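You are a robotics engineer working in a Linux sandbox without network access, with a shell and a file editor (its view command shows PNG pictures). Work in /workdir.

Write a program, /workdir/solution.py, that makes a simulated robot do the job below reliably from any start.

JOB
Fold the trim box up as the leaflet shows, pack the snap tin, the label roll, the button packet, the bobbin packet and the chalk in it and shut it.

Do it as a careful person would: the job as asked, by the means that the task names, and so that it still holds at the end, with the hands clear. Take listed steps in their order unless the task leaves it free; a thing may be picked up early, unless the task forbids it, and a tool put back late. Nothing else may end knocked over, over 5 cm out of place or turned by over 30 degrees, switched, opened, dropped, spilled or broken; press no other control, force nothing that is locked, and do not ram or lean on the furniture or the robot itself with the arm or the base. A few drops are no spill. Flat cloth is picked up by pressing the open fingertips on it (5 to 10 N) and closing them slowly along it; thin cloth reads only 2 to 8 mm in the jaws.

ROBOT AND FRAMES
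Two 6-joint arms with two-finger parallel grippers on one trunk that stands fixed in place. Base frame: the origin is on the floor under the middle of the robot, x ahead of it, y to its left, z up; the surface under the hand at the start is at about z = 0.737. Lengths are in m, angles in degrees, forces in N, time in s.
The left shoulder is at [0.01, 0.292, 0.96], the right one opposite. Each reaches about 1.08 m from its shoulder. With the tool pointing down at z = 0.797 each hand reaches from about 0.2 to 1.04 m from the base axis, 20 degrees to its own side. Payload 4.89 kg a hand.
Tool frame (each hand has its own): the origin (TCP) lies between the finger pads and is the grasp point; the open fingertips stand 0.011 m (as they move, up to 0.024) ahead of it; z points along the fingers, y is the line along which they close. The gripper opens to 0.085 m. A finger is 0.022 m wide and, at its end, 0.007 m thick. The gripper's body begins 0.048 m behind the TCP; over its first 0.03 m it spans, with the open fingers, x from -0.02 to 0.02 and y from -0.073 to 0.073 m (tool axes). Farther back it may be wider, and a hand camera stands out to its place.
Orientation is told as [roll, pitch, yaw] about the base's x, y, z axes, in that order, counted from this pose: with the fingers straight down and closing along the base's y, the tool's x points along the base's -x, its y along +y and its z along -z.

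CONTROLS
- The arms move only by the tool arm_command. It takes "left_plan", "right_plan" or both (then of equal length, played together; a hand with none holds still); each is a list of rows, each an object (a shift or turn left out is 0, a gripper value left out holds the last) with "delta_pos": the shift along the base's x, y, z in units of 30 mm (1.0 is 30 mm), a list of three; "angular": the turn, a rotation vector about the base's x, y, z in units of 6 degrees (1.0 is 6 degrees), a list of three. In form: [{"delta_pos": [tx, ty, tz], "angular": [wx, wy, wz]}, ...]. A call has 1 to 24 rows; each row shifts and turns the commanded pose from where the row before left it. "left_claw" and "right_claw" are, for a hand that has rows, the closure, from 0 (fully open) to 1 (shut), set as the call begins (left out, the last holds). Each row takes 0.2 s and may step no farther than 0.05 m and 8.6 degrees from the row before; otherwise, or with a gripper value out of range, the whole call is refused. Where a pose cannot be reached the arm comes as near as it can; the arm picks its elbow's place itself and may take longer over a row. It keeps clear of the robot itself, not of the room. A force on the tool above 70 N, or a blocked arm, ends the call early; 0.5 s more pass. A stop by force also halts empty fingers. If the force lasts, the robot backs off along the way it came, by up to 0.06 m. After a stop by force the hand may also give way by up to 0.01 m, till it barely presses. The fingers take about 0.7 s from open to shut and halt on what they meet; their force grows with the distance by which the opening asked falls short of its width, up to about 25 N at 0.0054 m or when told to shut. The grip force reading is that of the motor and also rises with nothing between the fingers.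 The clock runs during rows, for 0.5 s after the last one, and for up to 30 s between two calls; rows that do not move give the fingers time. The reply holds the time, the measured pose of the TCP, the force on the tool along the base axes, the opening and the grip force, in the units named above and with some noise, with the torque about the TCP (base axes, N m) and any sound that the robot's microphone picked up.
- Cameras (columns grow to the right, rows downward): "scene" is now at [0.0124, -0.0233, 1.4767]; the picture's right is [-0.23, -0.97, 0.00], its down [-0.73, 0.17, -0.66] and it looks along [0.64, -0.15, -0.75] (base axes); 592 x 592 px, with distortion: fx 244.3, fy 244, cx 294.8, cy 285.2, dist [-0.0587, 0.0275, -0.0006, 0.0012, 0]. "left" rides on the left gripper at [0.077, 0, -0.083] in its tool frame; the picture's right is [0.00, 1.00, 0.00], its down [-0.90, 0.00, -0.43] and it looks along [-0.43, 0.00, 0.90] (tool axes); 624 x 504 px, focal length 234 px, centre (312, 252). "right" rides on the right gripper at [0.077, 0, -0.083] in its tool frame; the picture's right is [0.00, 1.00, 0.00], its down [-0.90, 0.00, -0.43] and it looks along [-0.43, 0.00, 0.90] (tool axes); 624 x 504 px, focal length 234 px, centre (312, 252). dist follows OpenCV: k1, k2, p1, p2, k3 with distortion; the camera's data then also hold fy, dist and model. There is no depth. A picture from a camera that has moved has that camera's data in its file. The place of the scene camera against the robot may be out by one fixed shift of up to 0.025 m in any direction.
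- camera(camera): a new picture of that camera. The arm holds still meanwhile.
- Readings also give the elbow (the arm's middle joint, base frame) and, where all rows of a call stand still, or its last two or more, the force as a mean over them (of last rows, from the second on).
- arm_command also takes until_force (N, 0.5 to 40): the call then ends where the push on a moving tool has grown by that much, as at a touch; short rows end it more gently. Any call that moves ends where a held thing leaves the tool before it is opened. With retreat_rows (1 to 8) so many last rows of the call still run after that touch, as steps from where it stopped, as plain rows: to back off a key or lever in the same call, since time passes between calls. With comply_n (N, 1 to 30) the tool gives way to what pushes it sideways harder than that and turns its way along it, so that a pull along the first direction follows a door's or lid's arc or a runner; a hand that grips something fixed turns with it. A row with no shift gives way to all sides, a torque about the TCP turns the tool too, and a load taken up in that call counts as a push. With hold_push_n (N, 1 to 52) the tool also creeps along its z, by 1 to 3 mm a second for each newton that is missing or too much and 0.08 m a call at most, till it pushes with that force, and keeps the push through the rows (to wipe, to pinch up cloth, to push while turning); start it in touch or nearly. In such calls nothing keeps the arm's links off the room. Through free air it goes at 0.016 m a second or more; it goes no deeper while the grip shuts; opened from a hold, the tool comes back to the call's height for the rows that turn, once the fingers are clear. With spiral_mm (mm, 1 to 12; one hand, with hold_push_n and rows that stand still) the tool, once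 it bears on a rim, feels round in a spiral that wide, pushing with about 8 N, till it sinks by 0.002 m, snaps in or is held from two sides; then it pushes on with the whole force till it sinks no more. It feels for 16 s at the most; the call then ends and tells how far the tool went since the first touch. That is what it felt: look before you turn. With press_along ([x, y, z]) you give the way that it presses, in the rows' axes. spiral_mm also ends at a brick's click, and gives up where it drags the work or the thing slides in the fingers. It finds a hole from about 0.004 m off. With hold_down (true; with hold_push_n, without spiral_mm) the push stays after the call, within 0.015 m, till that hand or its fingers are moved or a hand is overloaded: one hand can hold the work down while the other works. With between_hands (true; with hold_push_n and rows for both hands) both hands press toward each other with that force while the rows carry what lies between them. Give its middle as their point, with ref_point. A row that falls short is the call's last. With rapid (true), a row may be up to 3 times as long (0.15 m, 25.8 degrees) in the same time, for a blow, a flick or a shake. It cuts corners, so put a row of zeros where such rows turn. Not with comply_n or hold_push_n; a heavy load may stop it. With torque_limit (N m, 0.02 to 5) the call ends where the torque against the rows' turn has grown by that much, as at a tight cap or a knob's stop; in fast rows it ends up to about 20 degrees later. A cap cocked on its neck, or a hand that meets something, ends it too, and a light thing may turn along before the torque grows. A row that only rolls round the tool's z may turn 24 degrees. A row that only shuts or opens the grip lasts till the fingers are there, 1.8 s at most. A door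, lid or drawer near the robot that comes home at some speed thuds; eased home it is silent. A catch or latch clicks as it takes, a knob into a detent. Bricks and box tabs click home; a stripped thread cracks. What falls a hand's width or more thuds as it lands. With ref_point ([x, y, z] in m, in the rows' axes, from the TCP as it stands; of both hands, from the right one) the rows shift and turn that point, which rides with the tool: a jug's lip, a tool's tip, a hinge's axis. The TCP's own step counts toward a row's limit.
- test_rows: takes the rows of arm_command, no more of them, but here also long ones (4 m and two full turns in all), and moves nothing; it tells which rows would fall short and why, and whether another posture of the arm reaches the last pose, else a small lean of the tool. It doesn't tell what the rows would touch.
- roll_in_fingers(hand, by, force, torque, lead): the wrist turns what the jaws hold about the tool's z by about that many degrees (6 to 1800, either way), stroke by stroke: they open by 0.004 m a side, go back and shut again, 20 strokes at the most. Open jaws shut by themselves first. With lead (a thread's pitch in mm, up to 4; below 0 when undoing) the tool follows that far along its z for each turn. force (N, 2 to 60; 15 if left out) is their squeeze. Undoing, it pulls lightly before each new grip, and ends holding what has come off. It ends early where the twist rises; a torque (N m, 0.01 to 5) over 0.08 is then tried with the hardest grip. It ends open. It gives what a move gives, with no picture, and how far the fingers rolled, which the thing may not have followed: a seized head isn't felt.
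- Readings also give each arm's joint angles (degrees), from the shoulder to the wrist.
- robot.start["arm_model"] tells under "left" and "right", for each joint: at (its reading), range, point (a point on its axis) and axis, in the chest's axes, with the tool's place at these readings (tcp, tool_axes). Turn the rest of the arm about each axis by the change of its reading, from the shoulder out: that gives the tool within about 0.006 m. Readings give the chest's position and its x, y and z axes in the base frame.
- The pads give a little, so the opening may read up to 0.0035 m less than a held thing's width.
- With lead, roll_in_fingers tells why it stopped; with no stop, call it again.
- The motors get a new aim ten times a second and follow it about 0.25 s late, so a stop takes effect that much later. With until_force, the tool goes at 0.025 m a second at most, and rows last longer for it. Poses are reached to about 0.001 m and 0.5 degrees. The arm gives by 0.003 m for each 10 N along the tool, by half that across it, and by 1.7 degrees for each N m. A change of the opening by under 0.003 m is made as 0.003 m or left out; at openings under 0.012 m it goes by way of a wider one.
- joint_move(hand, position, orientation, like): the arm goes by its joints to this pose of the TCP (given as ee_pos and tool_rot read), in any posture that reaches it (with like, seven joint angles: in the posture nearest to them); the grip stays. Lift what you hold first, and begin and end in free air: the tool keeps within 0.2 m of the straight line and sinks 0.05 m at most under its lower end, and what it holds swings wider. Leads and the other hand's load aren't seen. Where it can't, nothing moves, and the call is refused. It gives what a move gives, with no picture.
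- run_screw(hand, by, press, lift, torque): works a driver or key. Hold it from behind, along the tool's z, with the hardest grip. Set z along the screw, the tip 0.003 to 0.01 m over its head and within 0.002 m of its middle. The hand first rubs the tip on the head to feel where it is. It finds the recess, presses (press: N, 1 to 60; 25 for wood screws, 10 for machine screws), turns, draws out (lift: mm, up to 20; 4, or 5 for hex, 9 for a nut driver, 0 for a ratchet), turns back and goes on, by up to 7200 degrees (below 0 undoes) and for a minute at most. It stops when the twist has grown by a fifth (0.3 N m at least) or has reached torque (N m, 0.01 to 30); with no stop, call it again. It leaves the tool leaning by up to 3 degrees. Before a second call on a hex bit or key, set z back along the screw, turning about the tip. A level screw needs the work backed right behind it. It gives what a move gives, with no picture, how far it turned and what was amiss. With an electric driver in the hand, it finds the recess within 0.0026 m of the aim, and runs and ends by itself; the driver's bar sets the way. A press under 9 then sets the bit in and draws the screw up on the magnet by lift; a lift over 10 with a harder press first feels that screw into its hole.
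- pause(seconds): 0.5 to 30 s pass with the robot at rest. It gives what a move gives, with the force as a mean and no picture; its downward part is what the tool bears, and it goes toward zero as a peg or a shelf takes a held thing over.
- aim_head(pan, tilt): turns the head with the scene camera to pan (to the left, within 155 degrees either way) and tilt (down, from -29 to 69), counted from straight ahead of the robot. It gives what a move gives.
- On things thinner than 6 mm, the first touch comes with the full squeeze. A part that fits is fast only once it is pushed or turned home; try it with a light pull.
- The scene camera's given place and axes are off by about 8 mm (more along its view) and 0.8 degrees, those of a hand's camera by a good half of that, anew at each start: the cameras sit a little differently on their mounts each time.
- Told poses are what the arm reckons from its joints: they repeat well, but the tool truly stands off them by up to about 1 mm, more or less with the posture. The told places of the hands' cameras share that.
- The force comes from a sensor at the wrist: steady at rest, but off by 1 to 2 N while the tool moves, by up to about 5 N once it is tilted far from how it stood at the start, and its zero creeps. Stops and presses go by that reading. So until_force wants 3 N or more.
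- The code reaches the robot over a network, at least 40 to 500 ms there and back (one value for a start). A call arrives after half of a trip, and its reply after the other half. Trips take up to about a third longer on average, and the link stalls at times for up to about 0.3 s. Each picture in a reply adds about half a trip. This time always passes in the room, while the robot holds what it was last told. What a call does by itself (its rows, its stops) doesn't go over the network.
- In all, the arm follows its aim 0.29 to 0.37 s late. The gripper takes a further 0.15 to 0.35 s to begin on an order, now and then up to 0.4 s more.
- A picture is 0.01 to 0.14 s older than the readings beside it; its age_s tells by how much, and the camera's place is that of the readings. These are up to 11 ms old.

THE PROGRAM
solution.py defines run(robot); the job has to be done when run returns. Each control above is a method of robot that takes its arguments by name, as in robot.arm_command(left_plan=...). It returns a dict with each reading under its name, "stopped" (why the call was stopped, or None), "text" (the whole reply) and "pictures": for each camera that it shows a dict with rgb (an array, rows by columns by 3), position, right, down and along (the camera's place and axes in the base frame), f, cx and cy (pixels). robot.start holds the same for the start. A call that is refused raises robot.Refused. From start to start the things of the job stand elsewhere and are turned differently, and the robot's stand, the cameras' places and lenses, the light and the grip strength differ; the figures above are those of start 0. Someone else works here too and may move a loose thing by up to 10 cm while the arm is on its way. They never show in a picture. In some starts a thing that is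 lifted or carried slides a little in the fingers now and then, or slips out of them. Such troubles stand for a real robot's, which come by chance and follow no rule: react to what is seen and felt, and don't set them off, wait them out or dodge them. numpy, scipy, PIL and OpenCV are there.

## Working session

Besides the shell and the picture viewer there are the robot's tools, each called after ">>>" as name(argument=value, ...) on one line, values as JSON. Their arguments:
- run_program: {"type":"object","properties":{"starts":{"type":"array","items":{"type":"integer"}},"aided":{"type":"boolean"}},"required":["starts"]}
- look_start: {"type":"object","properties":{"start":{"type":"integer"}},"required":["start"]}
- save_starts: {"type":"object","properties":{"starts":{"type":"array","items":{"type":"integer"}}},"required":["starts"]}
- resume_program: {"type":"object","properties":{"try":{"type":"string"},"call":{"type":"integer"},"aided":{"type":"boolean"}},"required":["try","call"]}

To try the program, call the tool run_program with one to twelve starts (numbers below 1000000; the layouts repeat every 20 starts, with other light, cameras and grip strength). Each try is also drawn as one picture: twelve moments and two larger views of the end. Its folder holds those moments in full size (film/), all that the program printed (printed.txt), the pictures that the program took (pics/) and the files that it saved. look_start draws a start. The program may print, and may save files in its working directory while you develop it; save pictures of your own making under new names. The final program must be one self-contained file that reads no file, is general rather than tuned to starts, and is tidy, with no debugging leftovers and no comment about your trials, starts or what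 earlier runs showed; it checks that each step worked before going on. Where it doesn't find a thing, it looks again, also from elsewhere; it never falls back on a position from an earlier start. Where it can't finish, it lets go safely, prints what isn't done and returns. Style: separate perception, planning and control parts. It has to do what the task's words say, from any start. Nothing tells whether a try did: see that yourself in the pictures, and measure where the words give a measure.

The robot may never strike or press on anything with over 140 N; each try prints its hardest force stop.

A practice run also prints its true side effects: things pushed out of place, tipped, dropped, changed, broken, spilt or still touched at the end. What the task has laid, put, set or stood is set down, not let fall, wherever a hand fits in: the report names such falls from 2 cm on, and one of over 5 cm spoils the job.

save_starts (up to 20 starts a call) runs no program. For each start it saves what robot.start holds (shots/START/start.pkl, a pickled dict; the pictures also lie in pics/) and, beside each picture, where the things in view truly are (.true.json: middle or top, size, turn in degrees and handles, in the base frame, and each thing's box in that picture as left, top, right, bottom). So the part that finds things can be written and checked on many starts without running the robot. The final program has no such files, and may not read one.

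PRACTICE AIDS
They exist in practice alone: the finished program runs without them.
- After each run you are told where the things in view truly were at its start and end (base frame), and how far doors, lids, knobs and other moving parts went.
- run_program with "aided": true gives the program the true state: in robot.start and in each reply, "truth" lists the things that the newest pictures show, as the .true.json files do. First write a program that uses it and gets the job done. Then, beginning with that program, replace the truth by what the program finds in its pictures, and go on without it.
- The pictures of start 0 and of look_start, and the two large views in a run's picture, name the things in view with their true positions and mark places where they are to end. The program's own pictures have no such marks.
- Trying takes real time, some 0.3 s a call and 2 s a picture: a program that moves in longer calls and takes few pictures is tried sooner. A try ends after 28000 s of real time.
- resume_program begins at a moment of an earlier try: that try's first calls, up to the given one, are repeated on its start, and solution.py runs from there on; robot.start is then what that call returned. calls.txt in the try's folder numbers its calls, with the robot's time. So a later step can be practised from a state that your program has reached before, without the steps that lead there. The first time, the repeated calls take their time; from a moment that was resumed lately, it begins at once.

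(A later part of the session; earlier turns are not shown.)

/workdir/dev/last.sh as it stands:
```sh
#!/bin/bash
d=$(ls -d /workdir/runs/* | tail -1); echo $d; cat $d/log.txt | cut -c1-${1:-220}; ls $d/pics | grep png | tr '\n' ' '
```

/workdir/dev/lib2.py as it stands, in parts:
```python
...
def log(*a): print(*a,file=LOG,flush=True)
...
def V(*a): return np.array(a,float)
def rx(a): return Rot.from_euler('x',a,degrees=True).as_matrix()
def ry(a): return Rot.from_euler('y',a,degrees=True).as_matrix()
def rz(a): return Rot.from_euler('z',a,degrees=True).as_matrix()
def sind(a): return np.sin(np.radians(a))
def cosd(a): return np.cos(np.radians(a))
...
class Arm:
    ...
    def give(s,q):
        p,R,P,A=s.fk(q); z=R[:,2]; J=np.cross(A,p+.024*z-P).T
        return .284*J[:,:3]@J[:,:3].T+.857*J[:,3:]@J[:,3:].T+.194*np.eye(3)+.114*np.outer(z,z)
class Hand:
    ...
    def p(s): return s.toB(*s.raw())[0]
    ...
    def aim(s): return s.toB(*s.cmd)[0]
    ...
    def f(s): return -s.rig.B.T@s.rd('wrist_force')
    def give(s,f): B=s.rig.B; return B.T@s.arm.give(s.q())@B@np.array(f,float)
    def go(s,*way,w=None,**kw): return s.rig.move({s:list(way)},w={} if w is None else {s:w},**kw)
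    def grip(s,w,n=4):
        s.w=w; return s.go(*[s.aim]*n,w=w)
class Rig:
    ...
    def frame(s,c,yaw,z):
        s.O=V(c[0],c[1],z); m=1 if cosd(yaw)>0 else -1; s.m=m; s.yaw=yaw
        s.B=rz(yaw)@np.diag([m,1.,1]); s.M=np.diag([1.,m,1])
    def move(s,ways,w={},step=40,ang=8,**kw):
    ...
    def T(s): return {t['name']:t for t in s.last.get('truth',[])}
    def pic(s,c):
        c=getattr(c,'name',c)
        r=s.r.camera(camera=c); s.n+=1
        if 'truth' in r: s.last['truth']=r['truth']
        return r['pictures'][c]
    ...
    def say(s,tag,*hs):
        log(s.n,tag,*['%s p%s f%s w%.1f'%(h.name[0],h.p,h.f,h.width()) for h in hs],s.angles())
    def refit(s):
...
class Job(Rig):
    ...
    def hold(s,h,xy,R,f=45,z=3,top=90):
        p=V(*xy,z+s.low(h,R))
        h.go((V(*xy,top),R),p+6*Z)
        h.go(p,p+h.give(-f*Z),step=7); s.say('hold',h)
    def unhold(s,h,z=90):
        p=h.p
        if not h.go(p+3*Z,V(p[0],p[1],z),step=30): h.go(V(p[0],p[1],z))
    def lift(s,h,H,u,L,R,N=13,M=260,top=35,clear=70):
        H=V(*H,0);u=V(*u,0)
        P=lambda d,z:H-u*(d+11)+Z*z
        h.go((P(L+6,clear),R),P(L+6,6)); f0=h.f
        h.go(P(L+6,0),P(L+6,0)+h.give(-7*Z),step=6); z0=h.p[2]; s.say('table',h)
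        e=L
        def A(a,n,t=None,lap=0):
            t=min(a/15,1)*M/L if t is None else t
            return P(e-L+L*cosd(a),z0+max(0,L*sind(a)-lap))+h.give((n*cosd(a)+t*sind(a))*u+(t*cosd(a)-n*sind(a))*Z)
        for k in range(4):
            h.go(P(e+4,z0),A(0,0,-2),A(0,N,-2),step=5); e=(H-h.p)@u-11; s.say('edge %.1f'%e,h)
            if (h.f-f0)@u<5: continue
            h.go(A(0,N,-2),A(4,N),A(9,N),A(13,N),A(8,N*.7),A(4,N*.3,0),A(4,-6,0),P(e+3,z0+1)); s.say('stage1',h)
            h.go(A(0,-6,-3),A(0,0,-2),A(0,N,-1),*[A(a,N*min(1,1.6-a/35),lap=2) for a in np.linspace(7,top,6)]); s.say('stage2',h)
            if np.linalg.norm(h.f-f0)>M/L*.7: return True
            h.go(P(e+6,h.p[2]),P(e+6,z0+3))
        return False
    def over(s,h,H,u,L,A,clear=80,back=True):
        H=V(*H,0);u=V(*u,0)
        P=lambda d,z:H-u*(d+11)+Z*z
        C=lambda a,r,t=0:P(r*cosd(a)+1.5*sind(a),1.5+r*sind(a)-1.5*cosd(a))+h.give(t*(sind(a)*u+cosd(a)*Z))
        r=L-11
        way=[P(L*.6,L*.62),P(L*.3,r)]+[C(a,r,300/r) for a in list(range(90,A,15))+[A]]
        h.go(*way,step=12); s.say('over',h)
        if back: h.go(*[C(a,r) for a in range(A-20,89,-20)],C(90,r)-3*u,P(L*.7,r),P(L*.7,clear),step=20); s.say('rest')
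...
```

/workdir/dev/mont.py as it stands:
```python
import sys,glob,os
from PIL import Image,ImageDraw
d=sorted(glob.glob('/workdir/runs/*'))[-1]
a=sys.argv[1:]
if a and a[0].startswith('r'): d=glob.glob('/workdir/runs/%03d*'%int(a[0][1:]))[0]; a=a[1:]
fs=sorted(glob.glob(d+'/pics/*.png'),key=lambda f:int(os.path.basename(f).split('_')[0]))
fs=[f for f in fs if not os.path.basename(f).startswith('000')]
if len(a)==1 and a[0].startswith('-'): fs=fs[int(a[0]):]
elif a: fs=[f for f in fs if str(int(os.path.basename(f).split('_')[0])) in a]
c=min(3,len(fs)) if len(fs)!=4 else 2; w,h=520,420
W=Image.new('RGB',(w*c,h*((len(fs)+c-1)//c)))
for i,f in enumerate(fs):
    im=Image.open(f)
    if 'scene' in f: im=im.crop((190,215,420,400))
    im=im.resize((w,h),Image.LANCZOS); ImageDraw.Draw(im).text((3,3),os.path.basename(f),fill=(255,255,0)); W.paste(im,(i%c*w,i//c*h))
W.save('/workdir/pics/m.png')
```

```bash
cd /workdir && dev/last.sh 150; python3 dev/mont.py -6
```

```text
/workdir/runs/017_start19
frame 624.0 -129.6 -1.77 z 749.4
4 hold l p[ 0.3 45.1  7.9] f[ -3.1  -1.8 -43.3] w0.0  lbe=-0.5 rbe=-1.1 ls=78.3 rs=79.8 lfe=-0.5 box[ 0.  -0.4  1.6] y-2 t0
7 ear swept r p[-94.  -71.2  25.9] f[ 0.1  0.5 -0.1] w70.4  lfe=124.6 ls=81.1 lbe=-0.5 rbe=-1.1 rs=79.8 box[ 0.  -0.4  1.6] y-2 t0
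8 ear pinched r p[-90.  -70.9  26.1] f[ 0.4 -0.7 -0.7] w7.7  lfe=169.7 ls=88.4 lbe=-0.5 rbe=-1.1 rs=79.8 box[ 0.  -0.4  1.6] y-2 t0
10 ear rest  lfe=91.9 lbe=-0.5 rbe=-1.1 ls=77.8 rs=79.8 box[ 0.  -0.4  1.6] y-2 t0
13 ear swept r p[ 93.1 -71.7  26.3] f[0.2 0.7 0.3] w70.1  rfe=124.1 rs=83 rbe=-1.1 lbe=-0.5 ls=77.8 box[ 0.  -0.4  1.6] y-2 t0
14 ear pinched r p[ 89.8 -71.4  26.6] f[-2.2  0.7 -0.4] w6.1  rfe=172 rs=90.2 rbe=-1 lbe=-0.5 ls=77.8 box[ 0.  -0.4  1.6] y-2 t0
16 ear rest  rfe=99.5 lbe=-0.5 rbe=-1 rs=79.2 ls=77.8 lfe=91 box[ 0.  -0.4  1.6] y-2 t0
frame 623.8 -129.7 -1.88 z 749.4
20 table r p[  -0.3 -204.6    0.2] f[ 0.2 -0.3 -5.7] w24.0  lbe=-0.5 rbe=-1 ls=77.8 rs=79.2 lfe=91 rfe=98.7 box[ 0.2 -0.3  1.6] y-2 t0
21 edge 100.7 r p[  -0.7 -198.2    0.4] f[-1.1  6.9 -0.2] w24.0  lbe=-0.5 rbe=-1 ls=77.8 rs=79.2 lfe=91 rfe=98.7 box[ 0.2 -0.3  1.6] y-2 t0
22 stage1 r p[  -0.4 -202.3    2.2] f[ 0.1 -0.5 -0.1] w24.0  iw=1.1 wt=1 fw=0.5 lbe=-0.5 rbe=-1 ls=77.8 rs=79.2 lfe=91 rfe=98.7 box[ 0.2 -0.3  1.6] y-
23 stage2 r p[  -1.2 -180.4   56.1] f[-0.6  1.9  1.6] w24.0  iw=8.5 wt=9.7 fw=25.8 lbe=-0.5 rbe=-1 ls=77.8 rs=79.2 lfe=91 rfe=98.7 box[ 0.2 -0.3  1.6]
24 up r p[ -0.9 -96.2  73.4] f[ 0.3  2.1 -1.7] w24.0  iw=6.1 wt=19.4 fw=84.1 lfe=91 rfe=98.7 lbe=-0.5 rbe=-1 ls=77.8 rs=79.2 box[ 0.2 -0.3  1.6] y-2 t
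26 rest r p[  -0.4 -186.5   58.9] f[ 0.  -0.4  0.5] w24.0  iw=2.2 wt=11.6 fw=39.6 lbe=-0.5 rbe=-1 ls=77.8 rs=79.2 lfe=91 rfe=98.7 box[ 0.2 -0.3  1.6] 
079_scene.png 083_right.png 091_right.png 099_right.png 100_left.png 108_left.png 110_left.png 
```

View /workdir/pics/m.png

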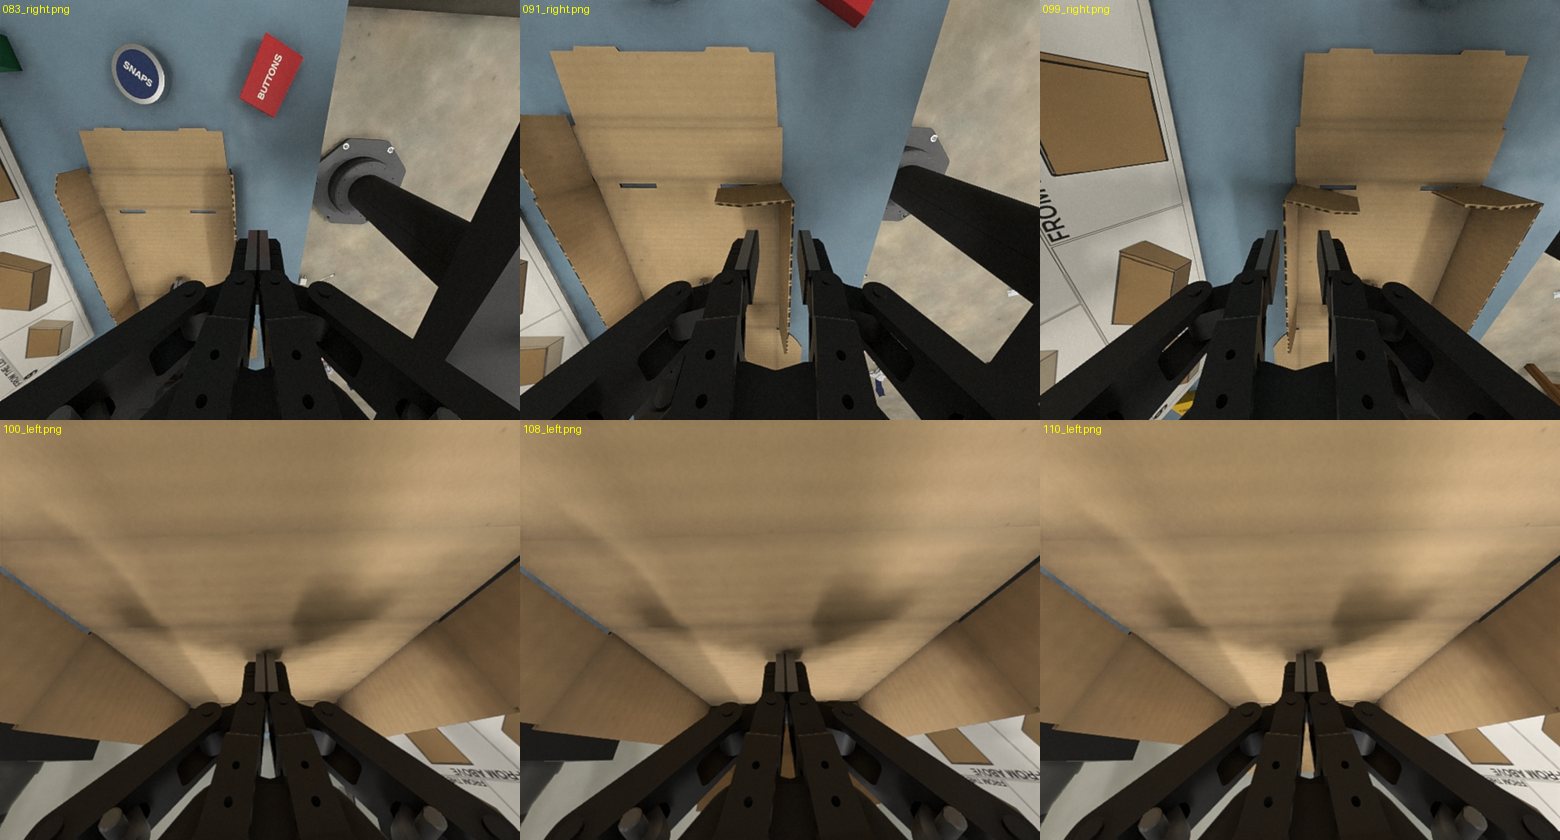

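```bash
cd /workdir && cat > dev/e7.py <<'E'
def run(robot):
    b=Job(robot); b.frame((625,-130),-2,749.4); b.pic('scene'); b.refit(); F,K=b.F,b.K
    def G(y,z,t,w):
        R=rx(t)@R0; return V(0,y,z)+R[:,1]*w/2,R
    F.go(V(0,-200,90),(V(0,-200,90),R0),G(-205,60,45,38),G(-195,30,45,38),w=38); b.pic(F)
    F.go(G(-130,32,45,38),step=15); b.say('a',F); b.pic(F)
    F.go(G(-95,32,45,38),step=15); b.say('b',F); b.pic(F)
    F.go(G(-93,32,25,38),step=15); b.say('c',F); b.pic(F)
    F.go(G(-90,28,0,38),step=15,ang=5); b.say('d',F); b.pic(F)
    for w,z in ((28,21),(18,14),(10,13)):
        F.go(V(0,-88.5+w/2,F.aim[2])); F.w=w; F.go(*[F.aim]*2,G(-88.5,z,0,w),w=w); b.say('w%d'%w,F)
    F.grip(0); b.say('shut',F); b.pic(F)
    F.grip(30); b.say('open',F)
    F.go(V(0,-83,100)); b.say('up',F)
E
cat dev/lib2.py dev/e7.py > solution.py
```

```text
(no output)
```

>>> resume_program(try="runs/017_start19", call=87, aided=true)

```text
start 19: the program ran to its end; ended at 208 s after 21 calls; force stops 0; side effects: kit box is still touched; picture: runs/018_start19/film.png
truly, at the start (base frame, m): trim box middle [0.625, -0.13, 0.751], turned -2.0 degrees; snap tin middle [0.608, -0.37, 0.759], turned 141.0 degrees; trim box inside top [0.625, -0.128, 0.753], turned -2.0 degrees; label roll middle [0.634, 0.273, 0.76], turned 129.0 degrees; button packet middle [0.475, -0.363, 0.76], turned -119.0 degrees; bobbin packet middle [0.776, -0.394, 0.76], turned 1.0 degrees; chalk middle [0.928, 0.217, 0.758], turned -156.0 degrees; trim box left lid wing middle [0.527, 0.093, 0.751], turned to 0.0 degrees (shut 90.0, open 0.0); trim box lid middle [0.632, 0.086, 0.751], turned to 0.0 degrees (shut 90.0, open 0.0); trim box lid flap middle [0.635, 0.187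, 0.751], turned to 0.0 degrees (shut 90.0, open 0.0); trim box left back ear middle [0.513, -0.016, 0.751], turned to 0.0 degrees (shut 90.0, open 0.0); trim box back wall middle [0.629, -0.019, 0.751], turned to -0.0 degrees (shut 90.0, open 0.0); trim box right lid wing middle [0.738, 0.086, 0.751], turned to 0.0 degrees (shut 90.0, open 0.0); trim box left front ear middle [0.506, -0.239, 0.751], turned to -0.0 degrees (shut 90.0, open 0.0); trim box inner wall middle [0.62, -0.295, 0.751], turned to 0.0 degrees (shut 90.0, open 0.0); trim box wall top middle [0.621, -0.268, 0.751], turned to -0.0 degrees (shut 90.0, open 0.0)
truly, at the end (base frame, m): trim box middle [0.624, -0.13, 0.751], turned -2.0 degrees; snap tin middle [0.608, -0.371, 0.759], turned 141.0 degrees; trim box inside top [0.624, -0.128, 0.753], turned -2.0 degrees; label roll middle [0.634, 0.273, 0.76], turned 129.0 degrees; button packet middle [0.475, -0.363, 0.76], turned -119.0 degrees; bobbin packet middle [0.776, -0.394, 0.76], turned 1.0 degrees; chalk middle [0.928, 0.217, 0.758], turned -156.0 degrees; trim box inner wall middle [0.621, -0.232, 0.821], turned to 2.3 degrees (shut 90.0, open 0.0); trim box back wall middle [0.627, -0.019, 0.751], turned to 0.0 degrees (shut 90.0, open 0.0); trim box wall top middle [0.621, -0.24, 0.795], turned to 48.8 degrees (shut 90.0, open 0.0); trim box front wall middle [0.621, -0.229, 0.772], turned to 58.0 degrees (shut 90.0, open 0.0); trim box right back ear middle [0.723, -0.022, 0.775], turned to -1.0 degrees (shut 90.0, open 0.0); trim box left back ear middle [0.531, -0.017, 0.775], turned to -0.5 degrees (shut 90.0, open 0.0); trim box right side middle [0.72, -0.132, 0.775], turned to 80.0 degrees (shut 90.0, open 0.0); trim box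 left side middle [0.528, -0.127, 0.775], turned to 78.5 degrees (shut 90.0, open 0.0); trim box left front ear middle [0.554, -0.21, 0.78], turned to 91.2 degrees (shut 90.0, open 0.0)
truly, parts that move: trim box left lid wing turns from 90 (shut) to 0 (open) degrees: 0 at the start, 0 to 0 on the way, 0 at the end; trim box lid turns from 90 (shut) to 0 (open) degrees: 0 at the start, 0 to 0 on the way, -0 at the end; trim box lid flap turns from 90 (shut) to 0 (open) degrees: 0 at the start, 0 to 0 on the way, 0 at the end; trim box left back ear turns from 90 (shut) to 0 (open) degrees: 0 at the start, -0.5 to 0 on the way, -0.5 at the end; trim box back wall turns from 90 (shut) to 0 (open) degrees: -0 at the start, -0 to -0 on the way, 0 at the end; trim box right lid wing turns from 90 (shut) to 0 (open) degrees: 0 at the start, 0 to 0 on the way, 0 at the end; trim box left front ear turns from 90 (shut) to 0 (open) degrees: -0 at the start, -0.5 to 169.7 on the way, 91.2 at the end; trim box inner wall turns from 90 (shut) to 0 (open) degrees: 0 at the start, 0 to 10.7 on the way, 2.3 at the end
```

```bash
cd /workdir && dev/last.sh 170; python3 dev/mont.py -6
```

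```text
/workdir/runs/018_start19
frame 623.8 -129.6 -1.76 z 749.4
4 a r p[   0.9 -116.3   45.3] f[ 1.4  2.7 -2.7] w38.1  wt=13.1 iw=2.3 fw=76.4 lfe=91 rfe=98.7 lbe=-0.5 rbe=-1 ls=77.8 box[ 0.2 -0.4  1.6] y-2 t0
6 b r p[  0.8 -82.2  47.2] f[ 2.6  4.6 -6.2] w39.2  wt=22 iw=4.3 fw=99.6 lfe=131.3 rfe=146 rbe=-1 lbe=-0.5 rs=76.1 ls=71.5 box[ 0.2 -0.4  1.6] y-2 t0
8 c r p[  1.3 -74.8  46.1] f[  2.1   0.7 -13.3] w40.8  wt=36.7 iw=7 fw=104.3 rfe=149.6 lfe=147.8 lbe=-0.5 rbe=-1 ls=69.4 rs=69.9 box[ 0.2 -0.4  1.6] y-2 t0
10 d r p[  1.9 -70.   31.4] f[ 0.6  2.3 -7.9] w42.4  wt=51.8 iw=10.5 fw=105.2 rfe=148.2 lfe=146.9 lbe=-0.5 rbe=-1 ls=68.2 rs=68.1 box[ 0.2 -0.4  1.6] y-2 t0
13 w28 r p[  2.1 -73.2  31.5] f[  1.3  -0.6 -23.1] w34.4  wt=63.2 iw=10.7 fw=96.6 rfe=141.1 lfe=141.1 lbe=-0.5 rbe=-1 ls=70.2 box[ 0.2 -0.4  1.6] y-2 t0
15 w18 r p[  2.1 -76.6  27.4] f[  2.4  -2.2 -29.5] w32.8  wt=73.9 iw=9 fw=93.6 rfe=148 lfe=148.1 lbe=-0.5 rbe=-1 ls=78.1 box[ 0.2 -0.4  1.6] y-2 t0
17 w10 r p[  2.3 -79.3  25.1] f[  2.2  -4.6 -26.5] w33.6  wt=82.9 iw=6.8 fw=89.1 rfe=150.8 lfe=151.1 lbe=-0.5 rbe=-1 ls=83.2 box[ 0.2 -0.4  1.6] y-2 t0
18 shut r p[  2.3 -79.4  24.6] f[  2.   -4.  -24.9] w33.6  wt=84.3 iw=6.8 fw=88.7 rfe=152.8 lfe=153.1 lbe=-0.5 rbe=-1 ls=85.3 box[ 0.2 -0.4  1.6] y-2 t0
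   STOP 20 stopped in row 4 (right hand): the held thing left the tool; the commanded pose is now the measured one
20 open r p[  2.8 -78.4  27.6] f[ 2.4 -0.  -5.3] w33.6  wt=78.6 iw=5.6 fw=91.4 rfe=134.4 lfe=135.8 lbe=-0.5 rbe=-1 ls=82.4 box[ 0.2 -0.4  1.6] y-2 t0
21 up r p[ -0.2 -83.8  98.2] f[ 0.2 -0.3  0.5] w29.6  iw=2.3 wt=48.8 fw=58 rbe=-1 lbe=-0.5 rs=80 ls=78.5 lfe=91.2 box[ 0.2 -0.4  1.6] y-2 t0
111_left.png 112_scene.png 114_right.png 116_right.png 118_right.png 121_right.png 123_right.png 133_right.png 
```

View /workdir/pics/m.png

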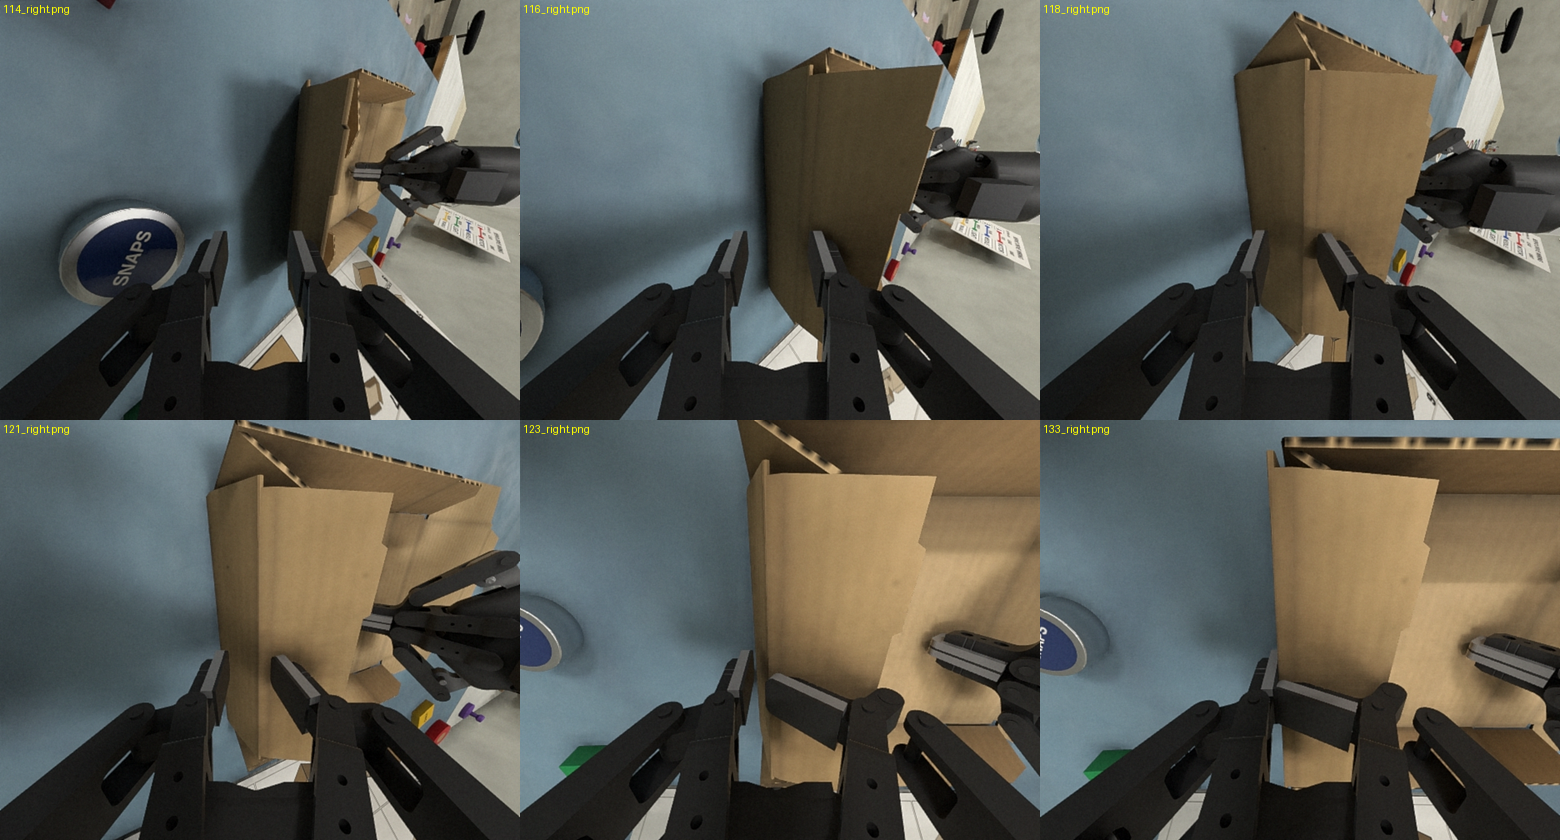

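```bash
cd /workdir
python3 - <<'E'
t=open('dev/lib2.py').read()
t=t[:t.index("    def over(")]
t+='''    def wait(s,t): s.last=s.r.pause(seconds=t); s.n+=1
    def over(s,h,H,u,L,A,clear=80,back=True,dwell=0):
        H=V(*H,0);u=V(*u,0)
        P=lambda d,z:H-u*(d+11)+Z*z
        C=lambda a,r,t=0:P(r*cosd(a)+1.5*sind(a),1.5+r*sind(a)-1.5*cosd(a))+h.give(t*(sind(a)*u+cosd(a)*Z))
        r=L-10
        way=[P(L*.6,L*.62),P(L*.3,r)]+[C(a,r,220/r) for a in list(range(90,A,15))+[A]]
        h.go(*way,step=12); s.say('over',h)
        if dwell: s.wait(dwell); s.say('held',h)
        if back: h.go(*[C(a,r) for a in range(A-20,89,-20)],C(90,r)-3*u,P(L*.6,r),P(L*.6,clear),step=20); s.say('rest')
    def ear(s,h,sx,sy,R,w=20,dwell=2):
        P=lambda x,y,z=25:V(sx*x,sy*y,z)
        h.go((P(165,120,75),R),P(165,120),w=70)
        h.go(P(130,122),P(108,113),P(96,97),P(94,70),step=15)
        h.w=w; h.go(P(93,70),*[P(93.5-w/2,70)]*dwell,w=w); s.say('ear pinched',h)
        h.w=w+20; h.go(h.aim,h.aim,h.aim+50*Z,w=w+20); s.say('ear rest')
'''
t=t.replace("A(0,0,-2),A(0,N,-2),step=5)","A(0,0,-3),A(0,N,-3),step=5)").replace("h.go(A(0,N,-2),A(4,N)","h.go(A(0,N,-3),A(4,N)")
open('dev/lib2.py','w').write(t)
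E
cat > dev/e8.py <<'E'
def run(robot):
    b=Job(robot); b.pic('scene'); b.refit(); F,K=b.F,b.K
    RK=rx(-30)@rz(-90)@R0; RF=rz(90)@R0
    b.move({K:[(V(0,120,170),RK)],F:[(V(-130,-80,170),R0)]},w={K:0,F:0})
    b.hold(K,(0,50),RK)
    b.pic(F)
    for sg in (-1,1):
        b.refit()
        if b.lift(F,(sg*91.5,10),(-sg,0),48,R0,N=14): b.over(F,(sg*91.5,10),(-sg,0),48,144,dwell=8)
    F.go(V(130,-120,90))
    for sg in (1,-1): b.ear(F,sg,-1,RF)
    F.go(V(0,-150,100),w=0); b.pic(F); b.say('end',F,K)
E
cat dev/lib2.py dev/e8.py > solution.py
```

```text
(no output)
```

>>> run_program(starts=[19], aided=true)

```text
start 19: the program ran to its end; ended at 91 s after 40 calls; force stops 0; side effects: kit box is still touched; picture: runs/019_start19/film.png
truly, at the start (base frame, m): trim box middle [0.625, -0.13, 0.751], turned -2.0 degrees; snap tin middle [0.608, -0.37, 0.759], turned 141.0 degrees; trim box inside top [0.625, -0.128, 0.753], turned -2.0 degrees; label roll middle [0.634, 0.273, 0.76], turned 129.0 degrees; button packet middle [0.475, -0.363, 0.76], turned -119.0 degrees; bobbin packet middle [0.776, -0.394, 0.76], turned 1.0 degrees; chalk middle [0.928, 0.217, 0.758], turned -156.0 degrees; trim box left lid wing middle [0.527, 0.093, 0.751], turned to 0.0 degrees (shut 90.0, open 0.0); trim box lid middle [0.632, 0.086, 0.751], turned to 0.0 degrees (shut 90.0, open 0.0); trim box lid flap middle [0.635, 0.187, 0.751], turned to 0.0 degrees (shut 90.0, open 0.0); trim box left back ear middle [0.513, -0.016, 0.751], turned to 0.0 degrees (shut 90.0, open 0.0); trim box back wall middle [0.629, -0.019, 0.751], turned to -0.0 degrees (shut 90.0, open 0.0); trim box right lid wing middle [0.738, 0.086, 0.751], turned to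 0.0 degrees (shut 90.0, open 0.0); trim box left front ear middle [0.506, -0.239, 0.751], turned to -0.0 degrees (shut 90.0, open 0.0); trim box inner wall middle [0.62, -0.295, 0.751], turned to 0.0 degrees (shut 90.0, open 0.0); trim box wall top middle [0.621, -0.268, 0.751], turned to -0.0 degrees (shut 90.0, open 0.0)
truly, at the end (base frame, m): trim box middle [0.626, -0.122, 0.751], turned 0.0 degrees; snap tin middle [0.608, -0.37, 0.759], turned 141.0 degrees; trim box inside top [0.626, -0.12, 0.753], turned 0.0 degrees; label roll middle [0.634, 0.273, 0.76], turned 129.0 degrees; button packet middle [0.475, -0.363, 0.76], turned -119.0 degrees; bobbin packet middle [0.776, -0.394, 0.76], turned 1.0 degrees; chalk middle [0.928, 0.217, 0.758], turned -156.0 degrees; trim box back wall middle [0.625, -0.011, 0.751], turned to 0.5 degrees (shut 90.0, open 0.0); trim box right back ear middle [0.721, -0.011, 0.775], turned to -0.4 degrees (shut 90.0, open 0.0); trim box left back ear middle [0.527, -0.012, 0.774], turned to -0.4 degrees (shut 90.0, open 0.0); trim box right side middle [0.722, -0.121, 0.775], turned to 78.9 degrees (shut 90.0, open 0.0); trim box left side middle [0.528, -0.122, 0.775], turned to 76.3 degrees (shut 90.0, open 0.0); trim box inner wall middle [0.627, -0.287, 0.753], turned to 1.1 degrees (shut 90.0, open 0.0); trim box wall top middle [0.627, -0.26, 0.752], turned to 1.0 degrees (shut 90.0, open 0.0); trim box left front ear middle [0.556, -0.215, 0.781], turned to 70.8 degrees (shut 90.0, open 0.0); trim box front wall middle [0.626, -0.232, 0.751], turned to 0.7 degrees (shut 90.0, open 0.0)
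truly, parts that move: trim box left lid wing turns from 90 (shut) to 0 (open) degrees: 0 at the start, 0 to 0 on the way, 0 at the end; trim box lid turns from 90 (shut) to 0 (open) degrees: 0 at the start, -0.5 to 0 on the way, -0.5 at the end; trim box lid flap turns from 90 (shut) to 0 (open) degrees: 0 at the start, 0 to 0 on the way, 0 at the end; trim box left back ear turns from 90 (shut) to 0 (open) degrees: 0 at the start, -11 to 0 on the way, -0.4 at the end; trim box back wall turns from 90 (shut) to 0 (open) degrees: -0 at the start, -0 to 2.1 on the way, 0.5 at the end; trim box right lid wing turns from 90 (shut) to 0 (open) degrees: 0 at the start, 0 to 0 on the way, 0 at the end; trim box left front ear turns from 90 (shut) to 0 (open) degrees: -0 at the start, -11 to 137.4 on the way, 70.8 at the end; trim box inner wall turns from 90 (shut) to 0 (open) degrees: 0 at the start, 0 to 2.6 on the way, 1.1 at the end
```

```bash
cd /workdir && dev/last.sh 130
```

```text
/workdir/runs/019_start19
frame 625.1 -129.7 -1.85 z 749.8
4 hold l p[-0.4 49.5  7.5] f[ -1.4   0.8 -42.1] w0.0  box[-0.  -0.4  1.2] y-2 t0
frame 625.4 -130.3 -1.80 z 749.8
7 table r p[-158.1    9.8   -0.4] f[-0.8 -0.  -4.7] w0.0  box[-0.4  0.2  1.2] y-2 t0
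8 edge 47.8 r p[-150.3   10.2   -0.1] f[12.5 -0.6 -2.5] w0.0  box[-0.4  0.2  1.2] y-2 t0
9 stage1 r p[-154.2   10.2    2.1] f[-0.3  0.1  0. ] w0.0  box[0.6 0.3 1.2] y-2 t0
10 stage2 r p[-138.4    9.9   26.9] f[-0.1 -0.1  0.4] w0.0  box[0.6 0.3 1.2] y-2 t0
12 edge 47.4 r p[-149.9    9.6   -0.1] f[12.6  2.3 -2.3] w0.0  box[0.6 0.3 1.2] y-2 t0
13 stage1 r p[-153.3    9.8    1. ] f[-0.1 -0.1  0. ] w0.0  ls=0.9 box[0.6 0.3 1.2] y-2 t0
14 stage2 r p[-141.9    9.7   25.9] f[11.6 -0.  -1.3] w0.0  ls=33.4 box[0.6 0.3 1.2] y-2 t0
15 over r p[-73.5  10.1  27.3] f[ 5.8  1.3 -7.6] w0.0  ls=138.5 lbe=-6.6 lfe=-6.6 box[0.6 0.3 1.2] y-2 t0
16 held r p[-72.9  10.2  26.9] f[ 4.1  0.6 -6.6] w0.0  ls=139.8 lbe=-11 lfe=-11 box[0.6 0.3 1.2] y-2 t0
17 rest  ls=82.5 box[0.6 0.3 1.2] y-2 t0
frame 626.4 -129.9 -1.50 z 749.8
19 table r p[155.8   9.8  -0.4] f[-0.5 -0.5 -4.8] w0.0  ls=82.5 box[-0.4 -0.1  1.2] y-2 t0
20 edge 47.3 r p[149.8   9.9  -0.3] f[-12.   -0.6  -1.5] w0.0  ls=82.5 box[-0.4 -0.1  1.2] y-2 t0
21 stage1 r p[152.4   9.8   1.6] f[ 0.  -0.2 -0.1] w0.0  ls=82.5 box[-1.4 -0.2  1.2] y-2 t0
22 stage2 r p[137.2  10.8  24.9] f[ 0.1 -0.3  0.4] w0.0  ls=82.5 box[-1.4 -0.2  1.2] y-2 t0
24 edge 46.0 r p[148.5  10.   -0.2] f[-12.   -0.5  -1.6] w0.0  ls=82.5 box[-2.4 -0.2  1.2] y-2 t0
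25 stage1 r p[151.    9.8   1.9] f[-0.1 -0.4  0.1] w0.0  rs=0.7 ls=82.5 box[-2.4 -0.2  1.2] y-2 t0
26 stage2 r p[139.8   9.9  26.1] f[-10.3  -0.2  -0.7] w0.0  rs=34.3 ls=82.5 box[-2.4 -0.2  1.2] y-2 t0
27 over r p[73.3  9.9 27. ] f[-6.2  0.1 -6.3] w0.0  rs=137.3 rbe=-4.6 ls=82.5 rfe=-4.6 box[-3.4 -0.2  1.2] y-2 t0
28 held r p[72.1  9.8 26.6] f[-5.3 -0.5 -5.3] w0.0  rs=139.2 rbe=-9.7 ls=82.5 rfe=-9.7 box[-3.4 -0.2  1.2] y-2 t0
29 rest  rs=82.1 ls=82.5 box[-3.4 -0.2  1.2] y-2 t0
33 ear pinched r p[ 82.6 -69.9  27.4] f[-1.4 -1.1 -1.3] w20.8  rfe=149.7 rs=93.7 fw=0.7 wt=1 ls=82.3 iw=1.1 box[-1.7  9.8  1.2] y0
34 ear rest  bw=0.5 rfe=76.1 ls=82.3 rs=78.9 fw=0.7 wt=1 iw=1.1 box[-1.7  9.8  1.2] y0 t0
37 ear pinched r p[-84.6 -70.7  25.9] f[ 0.9  0.  -0.2] w20.8  lfe=137.4 bw=0.5 ls=85.8 fw=0.7 rs=78.9 wt=1 iw=1.1 box[-1.6  8.8  
38 ear rest  bw=0.5 lfe=71.1 ls=76.3 rs=78.9 fw=0.7 wt=1 iw=1.1 box[-0.6  8.9  1.2] y0 t0
40 end r p[  -1.2 -150.   101.3] f[ 0.  -0.4  0.2] w0.0 l p[-2.3 54.7  7.4] f[  2.4 -13.6 -44.6] w0.0  bw=0.5 rs=78.9 ls=76.3 iw=1
000_left.png 000_right.png 000_scene.png 001_scene.png 006_right.png 054_right.png 
```

```bash
cd /workdir && cat > dev/e9.py <<'E'
def run(robot):
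    b=Job(robot); b.pic('scene'); b.refit(); F,K=b.F,b.K
    RK=rx(-30)@rz(-90)@R0; RF=rz(90)@R0
    b.move({K:[(V(0,120,170),RK)],F:[(V(-130,-80,170),R0)]},w={K:0,F:0})
    b.hold(K,(30,20),RK)
    b.pic(F); h=F
    def trial(name,R,off,N,tops):
        b.refit()
        L=48;M=260;H=V(-91.5,-20,0);u=X; o=R@V(*off)
        P=lambda d,z:H-u*d+Z*z-o
        h.go((P(L+6,40),R),P(L+6,6)); f0=h.f
        h.go(P(L+6,0),P(L+6,0)+h.give(-7*Z),step=6); z0=(h.p+o)[2]
        e=L
        def A(a,n,t=None,lap=0):
            t=min(a/15,1)*M/L if t is None else t
            return P(e-L+L*cosd(a),z0+max(0,L*sind(a)-lap))+h.give((n*cosd(a)+t*sind(a))*u+(t*cosd(a)-n*sind(a))*Z)
        def st():
            th=b.T()['trim box left side']['now']; f=h.f-f0
            return 'th=%.1f N=%.1f T=%.1f dz=%.1f |'%(th,f@u*cosd(th)-f[2]*sind(th),f@u*sind(th)+f[2]*cosd(th),(h.p+o)[2]-z0-L*sind(th))
        for top in tops:
            h.go(P(e+4,z0),A(0,0,-3),A(0,N,-3),step=5); e=(H-h.p-o)@u; t=st()
            h.go(A(0,N,-3),*[A(a,N) for a in np.linspace(0,top,int(top/4)+2)[1:]]); t+=st()
            b.wait(1.5); t+=st()
            h.go(P(e+6,h.p[2]+o[2]),P(e+6,z0+3)); log(name,N,top,t,st()[:7])
    trial('side',R0,(-11,0,0),13,[6,9,9,10])
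    trial('side',R0,(-11,0,0),19,[9,10])
    trial('side rec2',ry(-1.5)@R0,(-11,0,0),13,[9,9])
    trial('side yaw',rz(8)@R0,(-11,-7,0),13,[9,9,10])
    F.go(V(-110,-20,60),w=85)
    trial('pad',ry(-3.5)@RF,(0,42.5,0),13,[9,9,10,10,11,25])
    F.go(F.aim+60*Z);b.unhold(K)
E
cat dev/lib2.py dev/e9.py > solution.py
```

```text
(no output)
```

>>> run_program(starts=[19], aided=true)

```text
start 19: the program ran to its end; ended at 135 s after 86 calls; force stops 0; side effects: none; picture: runs/020_start19/film.png
truly, at the start (base frame, m): trim box middle [0.625, -0.13, 0.751], turned -2.0 degrees; snap tin middle [0.608, -0.37, 0.759], turned 141.0 degrees; trim box inside top [0.625, -0.128, 0.753], turned -2.0 degrees; label roll middle [0.634, 0.273, 0.76], turned 129.0 degrees; button packet middle [0.475, -0.363, 0.76], turned -119.0 degrees; bobbin packet middle [0.776, -0.394, 0.76], turned 1.0 degrees; chalk middle [0.928, 0.217, 0.758], turned -156.0 degrees; trim box left lid wing middle [0.527, 0.093, 0.751], turned to 0.0 degrees (shut 90.0, open 0.0); trim box lid middle [0.632, 0.086, 0.751], turned to 0.0 degrees (shut 90.0, open 0.0); trim box lid flap middle [0.635, 0.187, 0.751], turned to 0.0 degrees (shut 90.0, open 0.0); trim box left back ear middle [0.513, -0.016, 0.751], turned to 0.0 degrees (shut 90.0, open 0.0); trim box back wall middle [0.629, -0.019, 0.751], turned to -0.0 degrees (shut 90.0, open 0.0); trim box right lid wing middle [0.738, 0.086, 0.751], turned to 0.0 degrees (shut 90.0, open 0.0); trim box left front ear middle [0.506, -0.239, 0.751], turned to -0.0 degrees (shut 90.0, open 0.0); trim box inner wall middle [0.62, -0.295, 0.751], turned to 0.0 degrees (shut 90.0, open 0.0); trim box wall top middle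 [0.621, -0.268, 0.751], turned to -0.0 degrees (shut 90.0, open 0.0)
truly, at the end (base frame, m): trim box middle [0.627, -0.131, 0.751], turned 0.0 degrees; snap tin middle [0.608, -0.37, 0.759], turned 141.0 degrees; trim box inside top [0.627, -0.129, 0.753], turned 0.0 degrees; label roll middle [0.634, 0.273, 0.76], turned 129.0 degrees; button packet middle [0.475, -0.363, 0.76], turned -119.0 degrees; bobbin packet middle [0.776, -0.394, 0.76], turned 1.0 degrees; chalk middle [0.928, 0.217, 0.758], turned -156.0 degrees; trim box left side middle [0.512, -0.131, 0.755], turned to 8.7 degrees (shut 90.0, open 0.0); trim box left front ear middle [0.512, -0.243, 0.755], turned to 0.0 degrees (shut 90.0, open 0.0); trim box back wall middle [0.627, -0.02, 0.751], turned to -0.0 degrees (shut 90.0, open 0.0); trim box right side middle [0.743, -0.13, 0.751], turned to 0.0 degrees (shut 90.0, open 0.0); trim box left back ear middle [0.512, -0.021, 0.755], turned to 0.0 degrees (shut 90.0, open 0.0); trim box front wall middle [0.628, -0.241, 0.751], turned to 0.0 degrees (shut 90.0, open 0.0); trim box right back ear middle [0.742, -0.02, 0.751], turned to 0.0 degrees (shut 90.0, open 0.0); trim box wall top middle [0.628, -0.269, 0.751], turned to 0.0 degrees (shut 90.0, open 0.0); trim box inner wall middle [0.628, -0.296, 0.751], turned to 0.0 degrees (shut 90.0, open 0.0)
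truly, parts that move: trim box left lid wing turns from 90 (shut) to 0 (open) degrees: 0 at the start, 0 to 0 on the way, 0 at the end; trim box lid turns from 90 (shut) to 0 (open) degrees: 0 at the start, 0 to 0 on the way, -0 at the end; trim box lid flap turns from 90 (shut) to 0 (open) degrees: 0 at the start, 0 to 0 on the way, 0 at the end; trim box left back ear turns from 90 (shut) to 0 (open) degrees: 0 at the start, 0 to 0 on the way, 0 at the end; trim box back wall turns from 90 (shut) to 0 (open) degrees: -0 at the start, -0 to -0 on the way, -0 at the end; trim box right lid wing turns from 90 (shut) to 0 (open) degrees: 0 at the start, 0 to 0 on the way, 0 at the end; trim box left front ear turns from 90 (shut) to 0 (open) degrees: -0 at the start, -0 to -0 on the way, 0 at the end; trim box inner wall turns from 90 (shut) to 0 (open) degrees: 0 at the start, 0 to 0 on the way, 0 at the end
```

```bash
cd /workdir && dev/last.sh 150
```

```text
/workdir/runs/020_start19
frame 625.1 -129.7 -1.85 z 749.8
4 hold l p[30.1 19.8  7.5] f[ -2.9  -2.2 -40.5] w0.0  box[-0.  -0.4  1.2] y-2 t0
frame 625.4 -130.2 -1.83 z 749.8
side 13 6 th=-0.0 N=11.4 T=-2.1 dz=-0.2 |th=6.0 N=12.0 T=3.2 dz=0.2 |th=6.1 N=11.3 T=3.3 dz=0.1 | th=0.4 
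side 13 9 th=0.3 N=11.4 T=-1.9 dz=-0.2 |th=9.9 N=11.1 T=4.3 dz=-0.3 |th=10.0 N=10.7 T=3.9 dz=-0.3 | th=0.0 
side 13 9 th=-0.0 N=12.2 T=-1.7 dz=0.0 |th=9.3 N=12.2 T=4.1 dz=-0.1 |th=9.3 N=11.4 T=4.1 dz=-0.1 | th=0.0 
side 13 10 th=-0.0 N=12.0 T=-2.3 dz=-0.1 |th=10.6 N=11.2 T=4.1 dz=0.3 |th=10.6 N=10.8 T=4.0 dz=0.3 | th=0.0 
frame 626.8 -130.8 -1.29 z 749.8
side 19 9 th=-0.0 N=20.3 T=-1.7 dz=0.3 |th=8.3 N=18.7 T=4.0 dz=0.1 |th=8.4 N=17.5 T=4.0 dz=-0.0 | th=0.0 
side 19 10 th=-0.0 N=17.9 T=-3.5 dz=0.3 |th=9.7 N=20.1 T=4.0 dz=0.3 |th=9.8 N=18.8 T=3.9 dz=0.2 | th=0.0 
frame 628.2 -130.6 -0.81 z 749.8
side rec2 13 9 th=-0.0 N=13.1 T=-2.7 dz=0.2 |th=8.8 N=12.8 T=3.8 dz=0.1 |th=8.9 N=12.3 T=3.8 dz=0.2 | th=0.0 
side rec2 13 9 th=-0.0 N=15.8 T=-2.8 dz=0.4 |th=8.5 N=12.7 T=3.6 dz=0.3 |th=8.5 N=12.7 T=3.6 dz=0.3 | th=0.1 
frame 628.2 -130.8 -0.64 z 749.8
side yaw 13 9 th=0.0 N=11.6 T=-2.2 dz=0.4 |th=8.0 N=13.3 T=3.2 dz=0.4 |th=8.0 N=13.1 T=3.1 dz=0.4 | th=0.2 
side yaw 13 9 th=0.1 N=15.3 T=-2.9 dz=0.3 |th=8.7 N=13.8 T=3.8 dz=0.2 |th=8.7 N=13.7 T=3.5 dz=0.2 | th=0.1 
side yaw 13 10 th=0.1 N=15.3 T=-2.7 dz=0.1 |th=10.1 N=13.0 T=4.0 dz=0.2 |th=10.1 N=12.8 T=3.8 dz=0.3 | th=0.0 
frame 628.4 -130.6 -0.32 z 749.8
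pad 13 9 th=-0.0 N=13.0 T=-5.0 dz=0.2 |th=7.7 N=13.1 T=3.1 dz=0.4 |th=7.8 N=13.3 T=3.0 dz=0.4 | th=0.1 
pad 13 9 th=0.0 N=13.4 T=-4.2 dz=0.1 |th=8.6 N=11.3 T=3.5 dz=0.2 |th=8.7 N=11.3 T=3.5 dz=0.1 | th=0.0 
pad 13 10 th=0.0 N=13.2 T=-3.5 dz=-0.0 |th=9.9 N=13.1 T=3.7 dz=0.3 |th=10.0 N=12.8 T=3.7 dz=0.3 | th=0.0 
pad 13 10 th=-0.0 N=12.7 T=-3.6 dz=0.2 |th=9.8 N=11.2 T=3.7 dz=0.4 |th=9.8 N=11.2 T=3.6 dz=0.4 | th=0.0 
pad 13 11 th=0.0 N=13.0 T=-4.2 dz=0.3 |th=11.3 N=12.2 T=4.1 dz=0.2 |th=11.3 N=12.2 T=4.1 dz=0.3 | th=0.0 
pad 13 25 th=0.0 N=13.5 T=-2.2 dz=0.1 |th=25.8 N=10.8 T=5.1 dz=0.0 |th=26.0 N=11.0 T=4.7 dz=0.1 | th=8.7 
000_left.png 000_right.png 000_scene.png 001_scene.png 006_right.png 
```

```bash
cd /workdir && python3 - <<'E'
t=open('dev/lib2.py').read()
t=t[:t.index("    def lift(")]
t+='''    def wait(s,t): s.last=s.r.pause(seconds=t); s.n+=1
    def lift(s,h,H,u,L,R,N=14,M=260,top=28,clear=70):
        H=V(*H,0);u=V(*u,0)
        P=lambda d,z:H-u*(d+11)+Z*z
        h.go((P(L+6,clear),R),P(L+6,6)); f0=h.f
        h.go(P(L+6,0),P(L+6,0)+h.give(-7*Z),step=6); z0=h.p[2]
        e=L
        def A(a,n,t=None,lap=0):
            t=min(a/15,1)*M/L if t is None else t
            return P(e-L+L*cosd(a),z0+max(0,L*sind(a)-lap))+h.give((n*cosd(a)+t*sind(a))*u+(t*cosd(a)-n*sind(a))*Z)
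        for k in range(4):
            h.go(P(e+4,z0),A(0,0,-3),A(0,N,-3),step=5); e=(H-h.p)@u-11; s.say('edge %.1f'%e,h)
            if (h.f-f0)@u<N*.6: continue
            h.go(A(0,N,-3),*[A(a,N) for a in np.linspace(3,top,7)]); s.say('stage1',h)
            good=np.linalg.norm(h.f-f0)>M/L*.7
            h.go(P(e+5,h.p[2]-3),P(e+5,z0+2))
            if good:
                h.go(A(10,0,0,7),*[A(a,N*n,lap=7) for a,n in ((11,.4),(20,.4),(30,.3),(40,.1),(50,0))]); s.say('stage2',h)
                return True
        return False
    def over(s,h,H,u,L,A,clear=80,back=True,dwell=0,M=220):
        H=V(*H,0);u=V(*u,0)
        P=lambda d,z:H-u*(d+11)+Z*z
        C=lambda a,r,t=0:P(r*cosd(a)+1.5*sind(a),1.5+r*sind(a)-1.5*cosd(a))+h.give(t*(sind(a)*u+cosd(a)*Z))
        r=L-10
        way=[P(L*.3,r)]+[C(a,r,220/r) for a in range(90,A,15)]+[C(A,r,M/r)]
        h.go(*way,step=12); s.say('over',h)
        if dwell: s.wait(dwell); s.say('held',h)
        if back: h.go(*[C(a,r) for a in range(A-20,89,-20)],C(90,r)-3*u,P(L*.6,r),P(L*.6,clear),step=20); s.say('rest')
    def ear(s,h,sx,sy,A=150,dwell=2,r=38):
        R=rx(-30*sy)@R0
        def P(e,z=13):
            o=1.5+11*abs(cosd(e))+6*abs(sind(e))
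            return V(sx*(93-r*sind(e)+o*cosd(e)),sy*(83+r*cosd(e)+o*sind(e)),z)
        h.go((P(-15,75),R),P(-15))
        h.go(*[P(e) for e in np.linspace(0,A,9)],*[P(A)]*dwell); s.say('ear',h)
        h.go(*[P(e) for e in np.linspace(A,55,5)[1:]],P(55,75)); s.say('ear rest')
'''
open('dev/lib2.py','w').write(t)
E
cat > dev/e8.py <<'E'
def run(robot):
    b=Job(robot); b.pic('scene'); b.refit(); F,K=b.F,b.K
    RK=rx(-30)@rz(-90)@R0; RF=rz(90)@R0
    b.move({K:[(V(0,120,170),RK)],F:[(V(-130,-80,170),R0)]},w={K:0,F:0})
    b.hold(K,(0,45),RK)
    b.pic(F)
    for sg in (-1,1):
        b.refit()
        if b.lift(F,(sg*91.5,15),(-sg,0),48,R0,N=14): b.over(F,(sg*91.5,15),(-sg,0),48,144,dwell=8,M=380)
    F.go(V(130,-120,90)); b.refit()
    for sg in (1,-1): b.ear(F,sg,-1)
    F.go((V(0,-150,100),RF)); b.pic(F); b.say('end',F,K)
    b.refit()
    b.lift(F,(0,-86.5),(0,1),99.5,RF,N=9,top=24,clear=85,) 
E
cat dev/lib2.py dev/e8.py > solution.py
```

```text
(no output)
```

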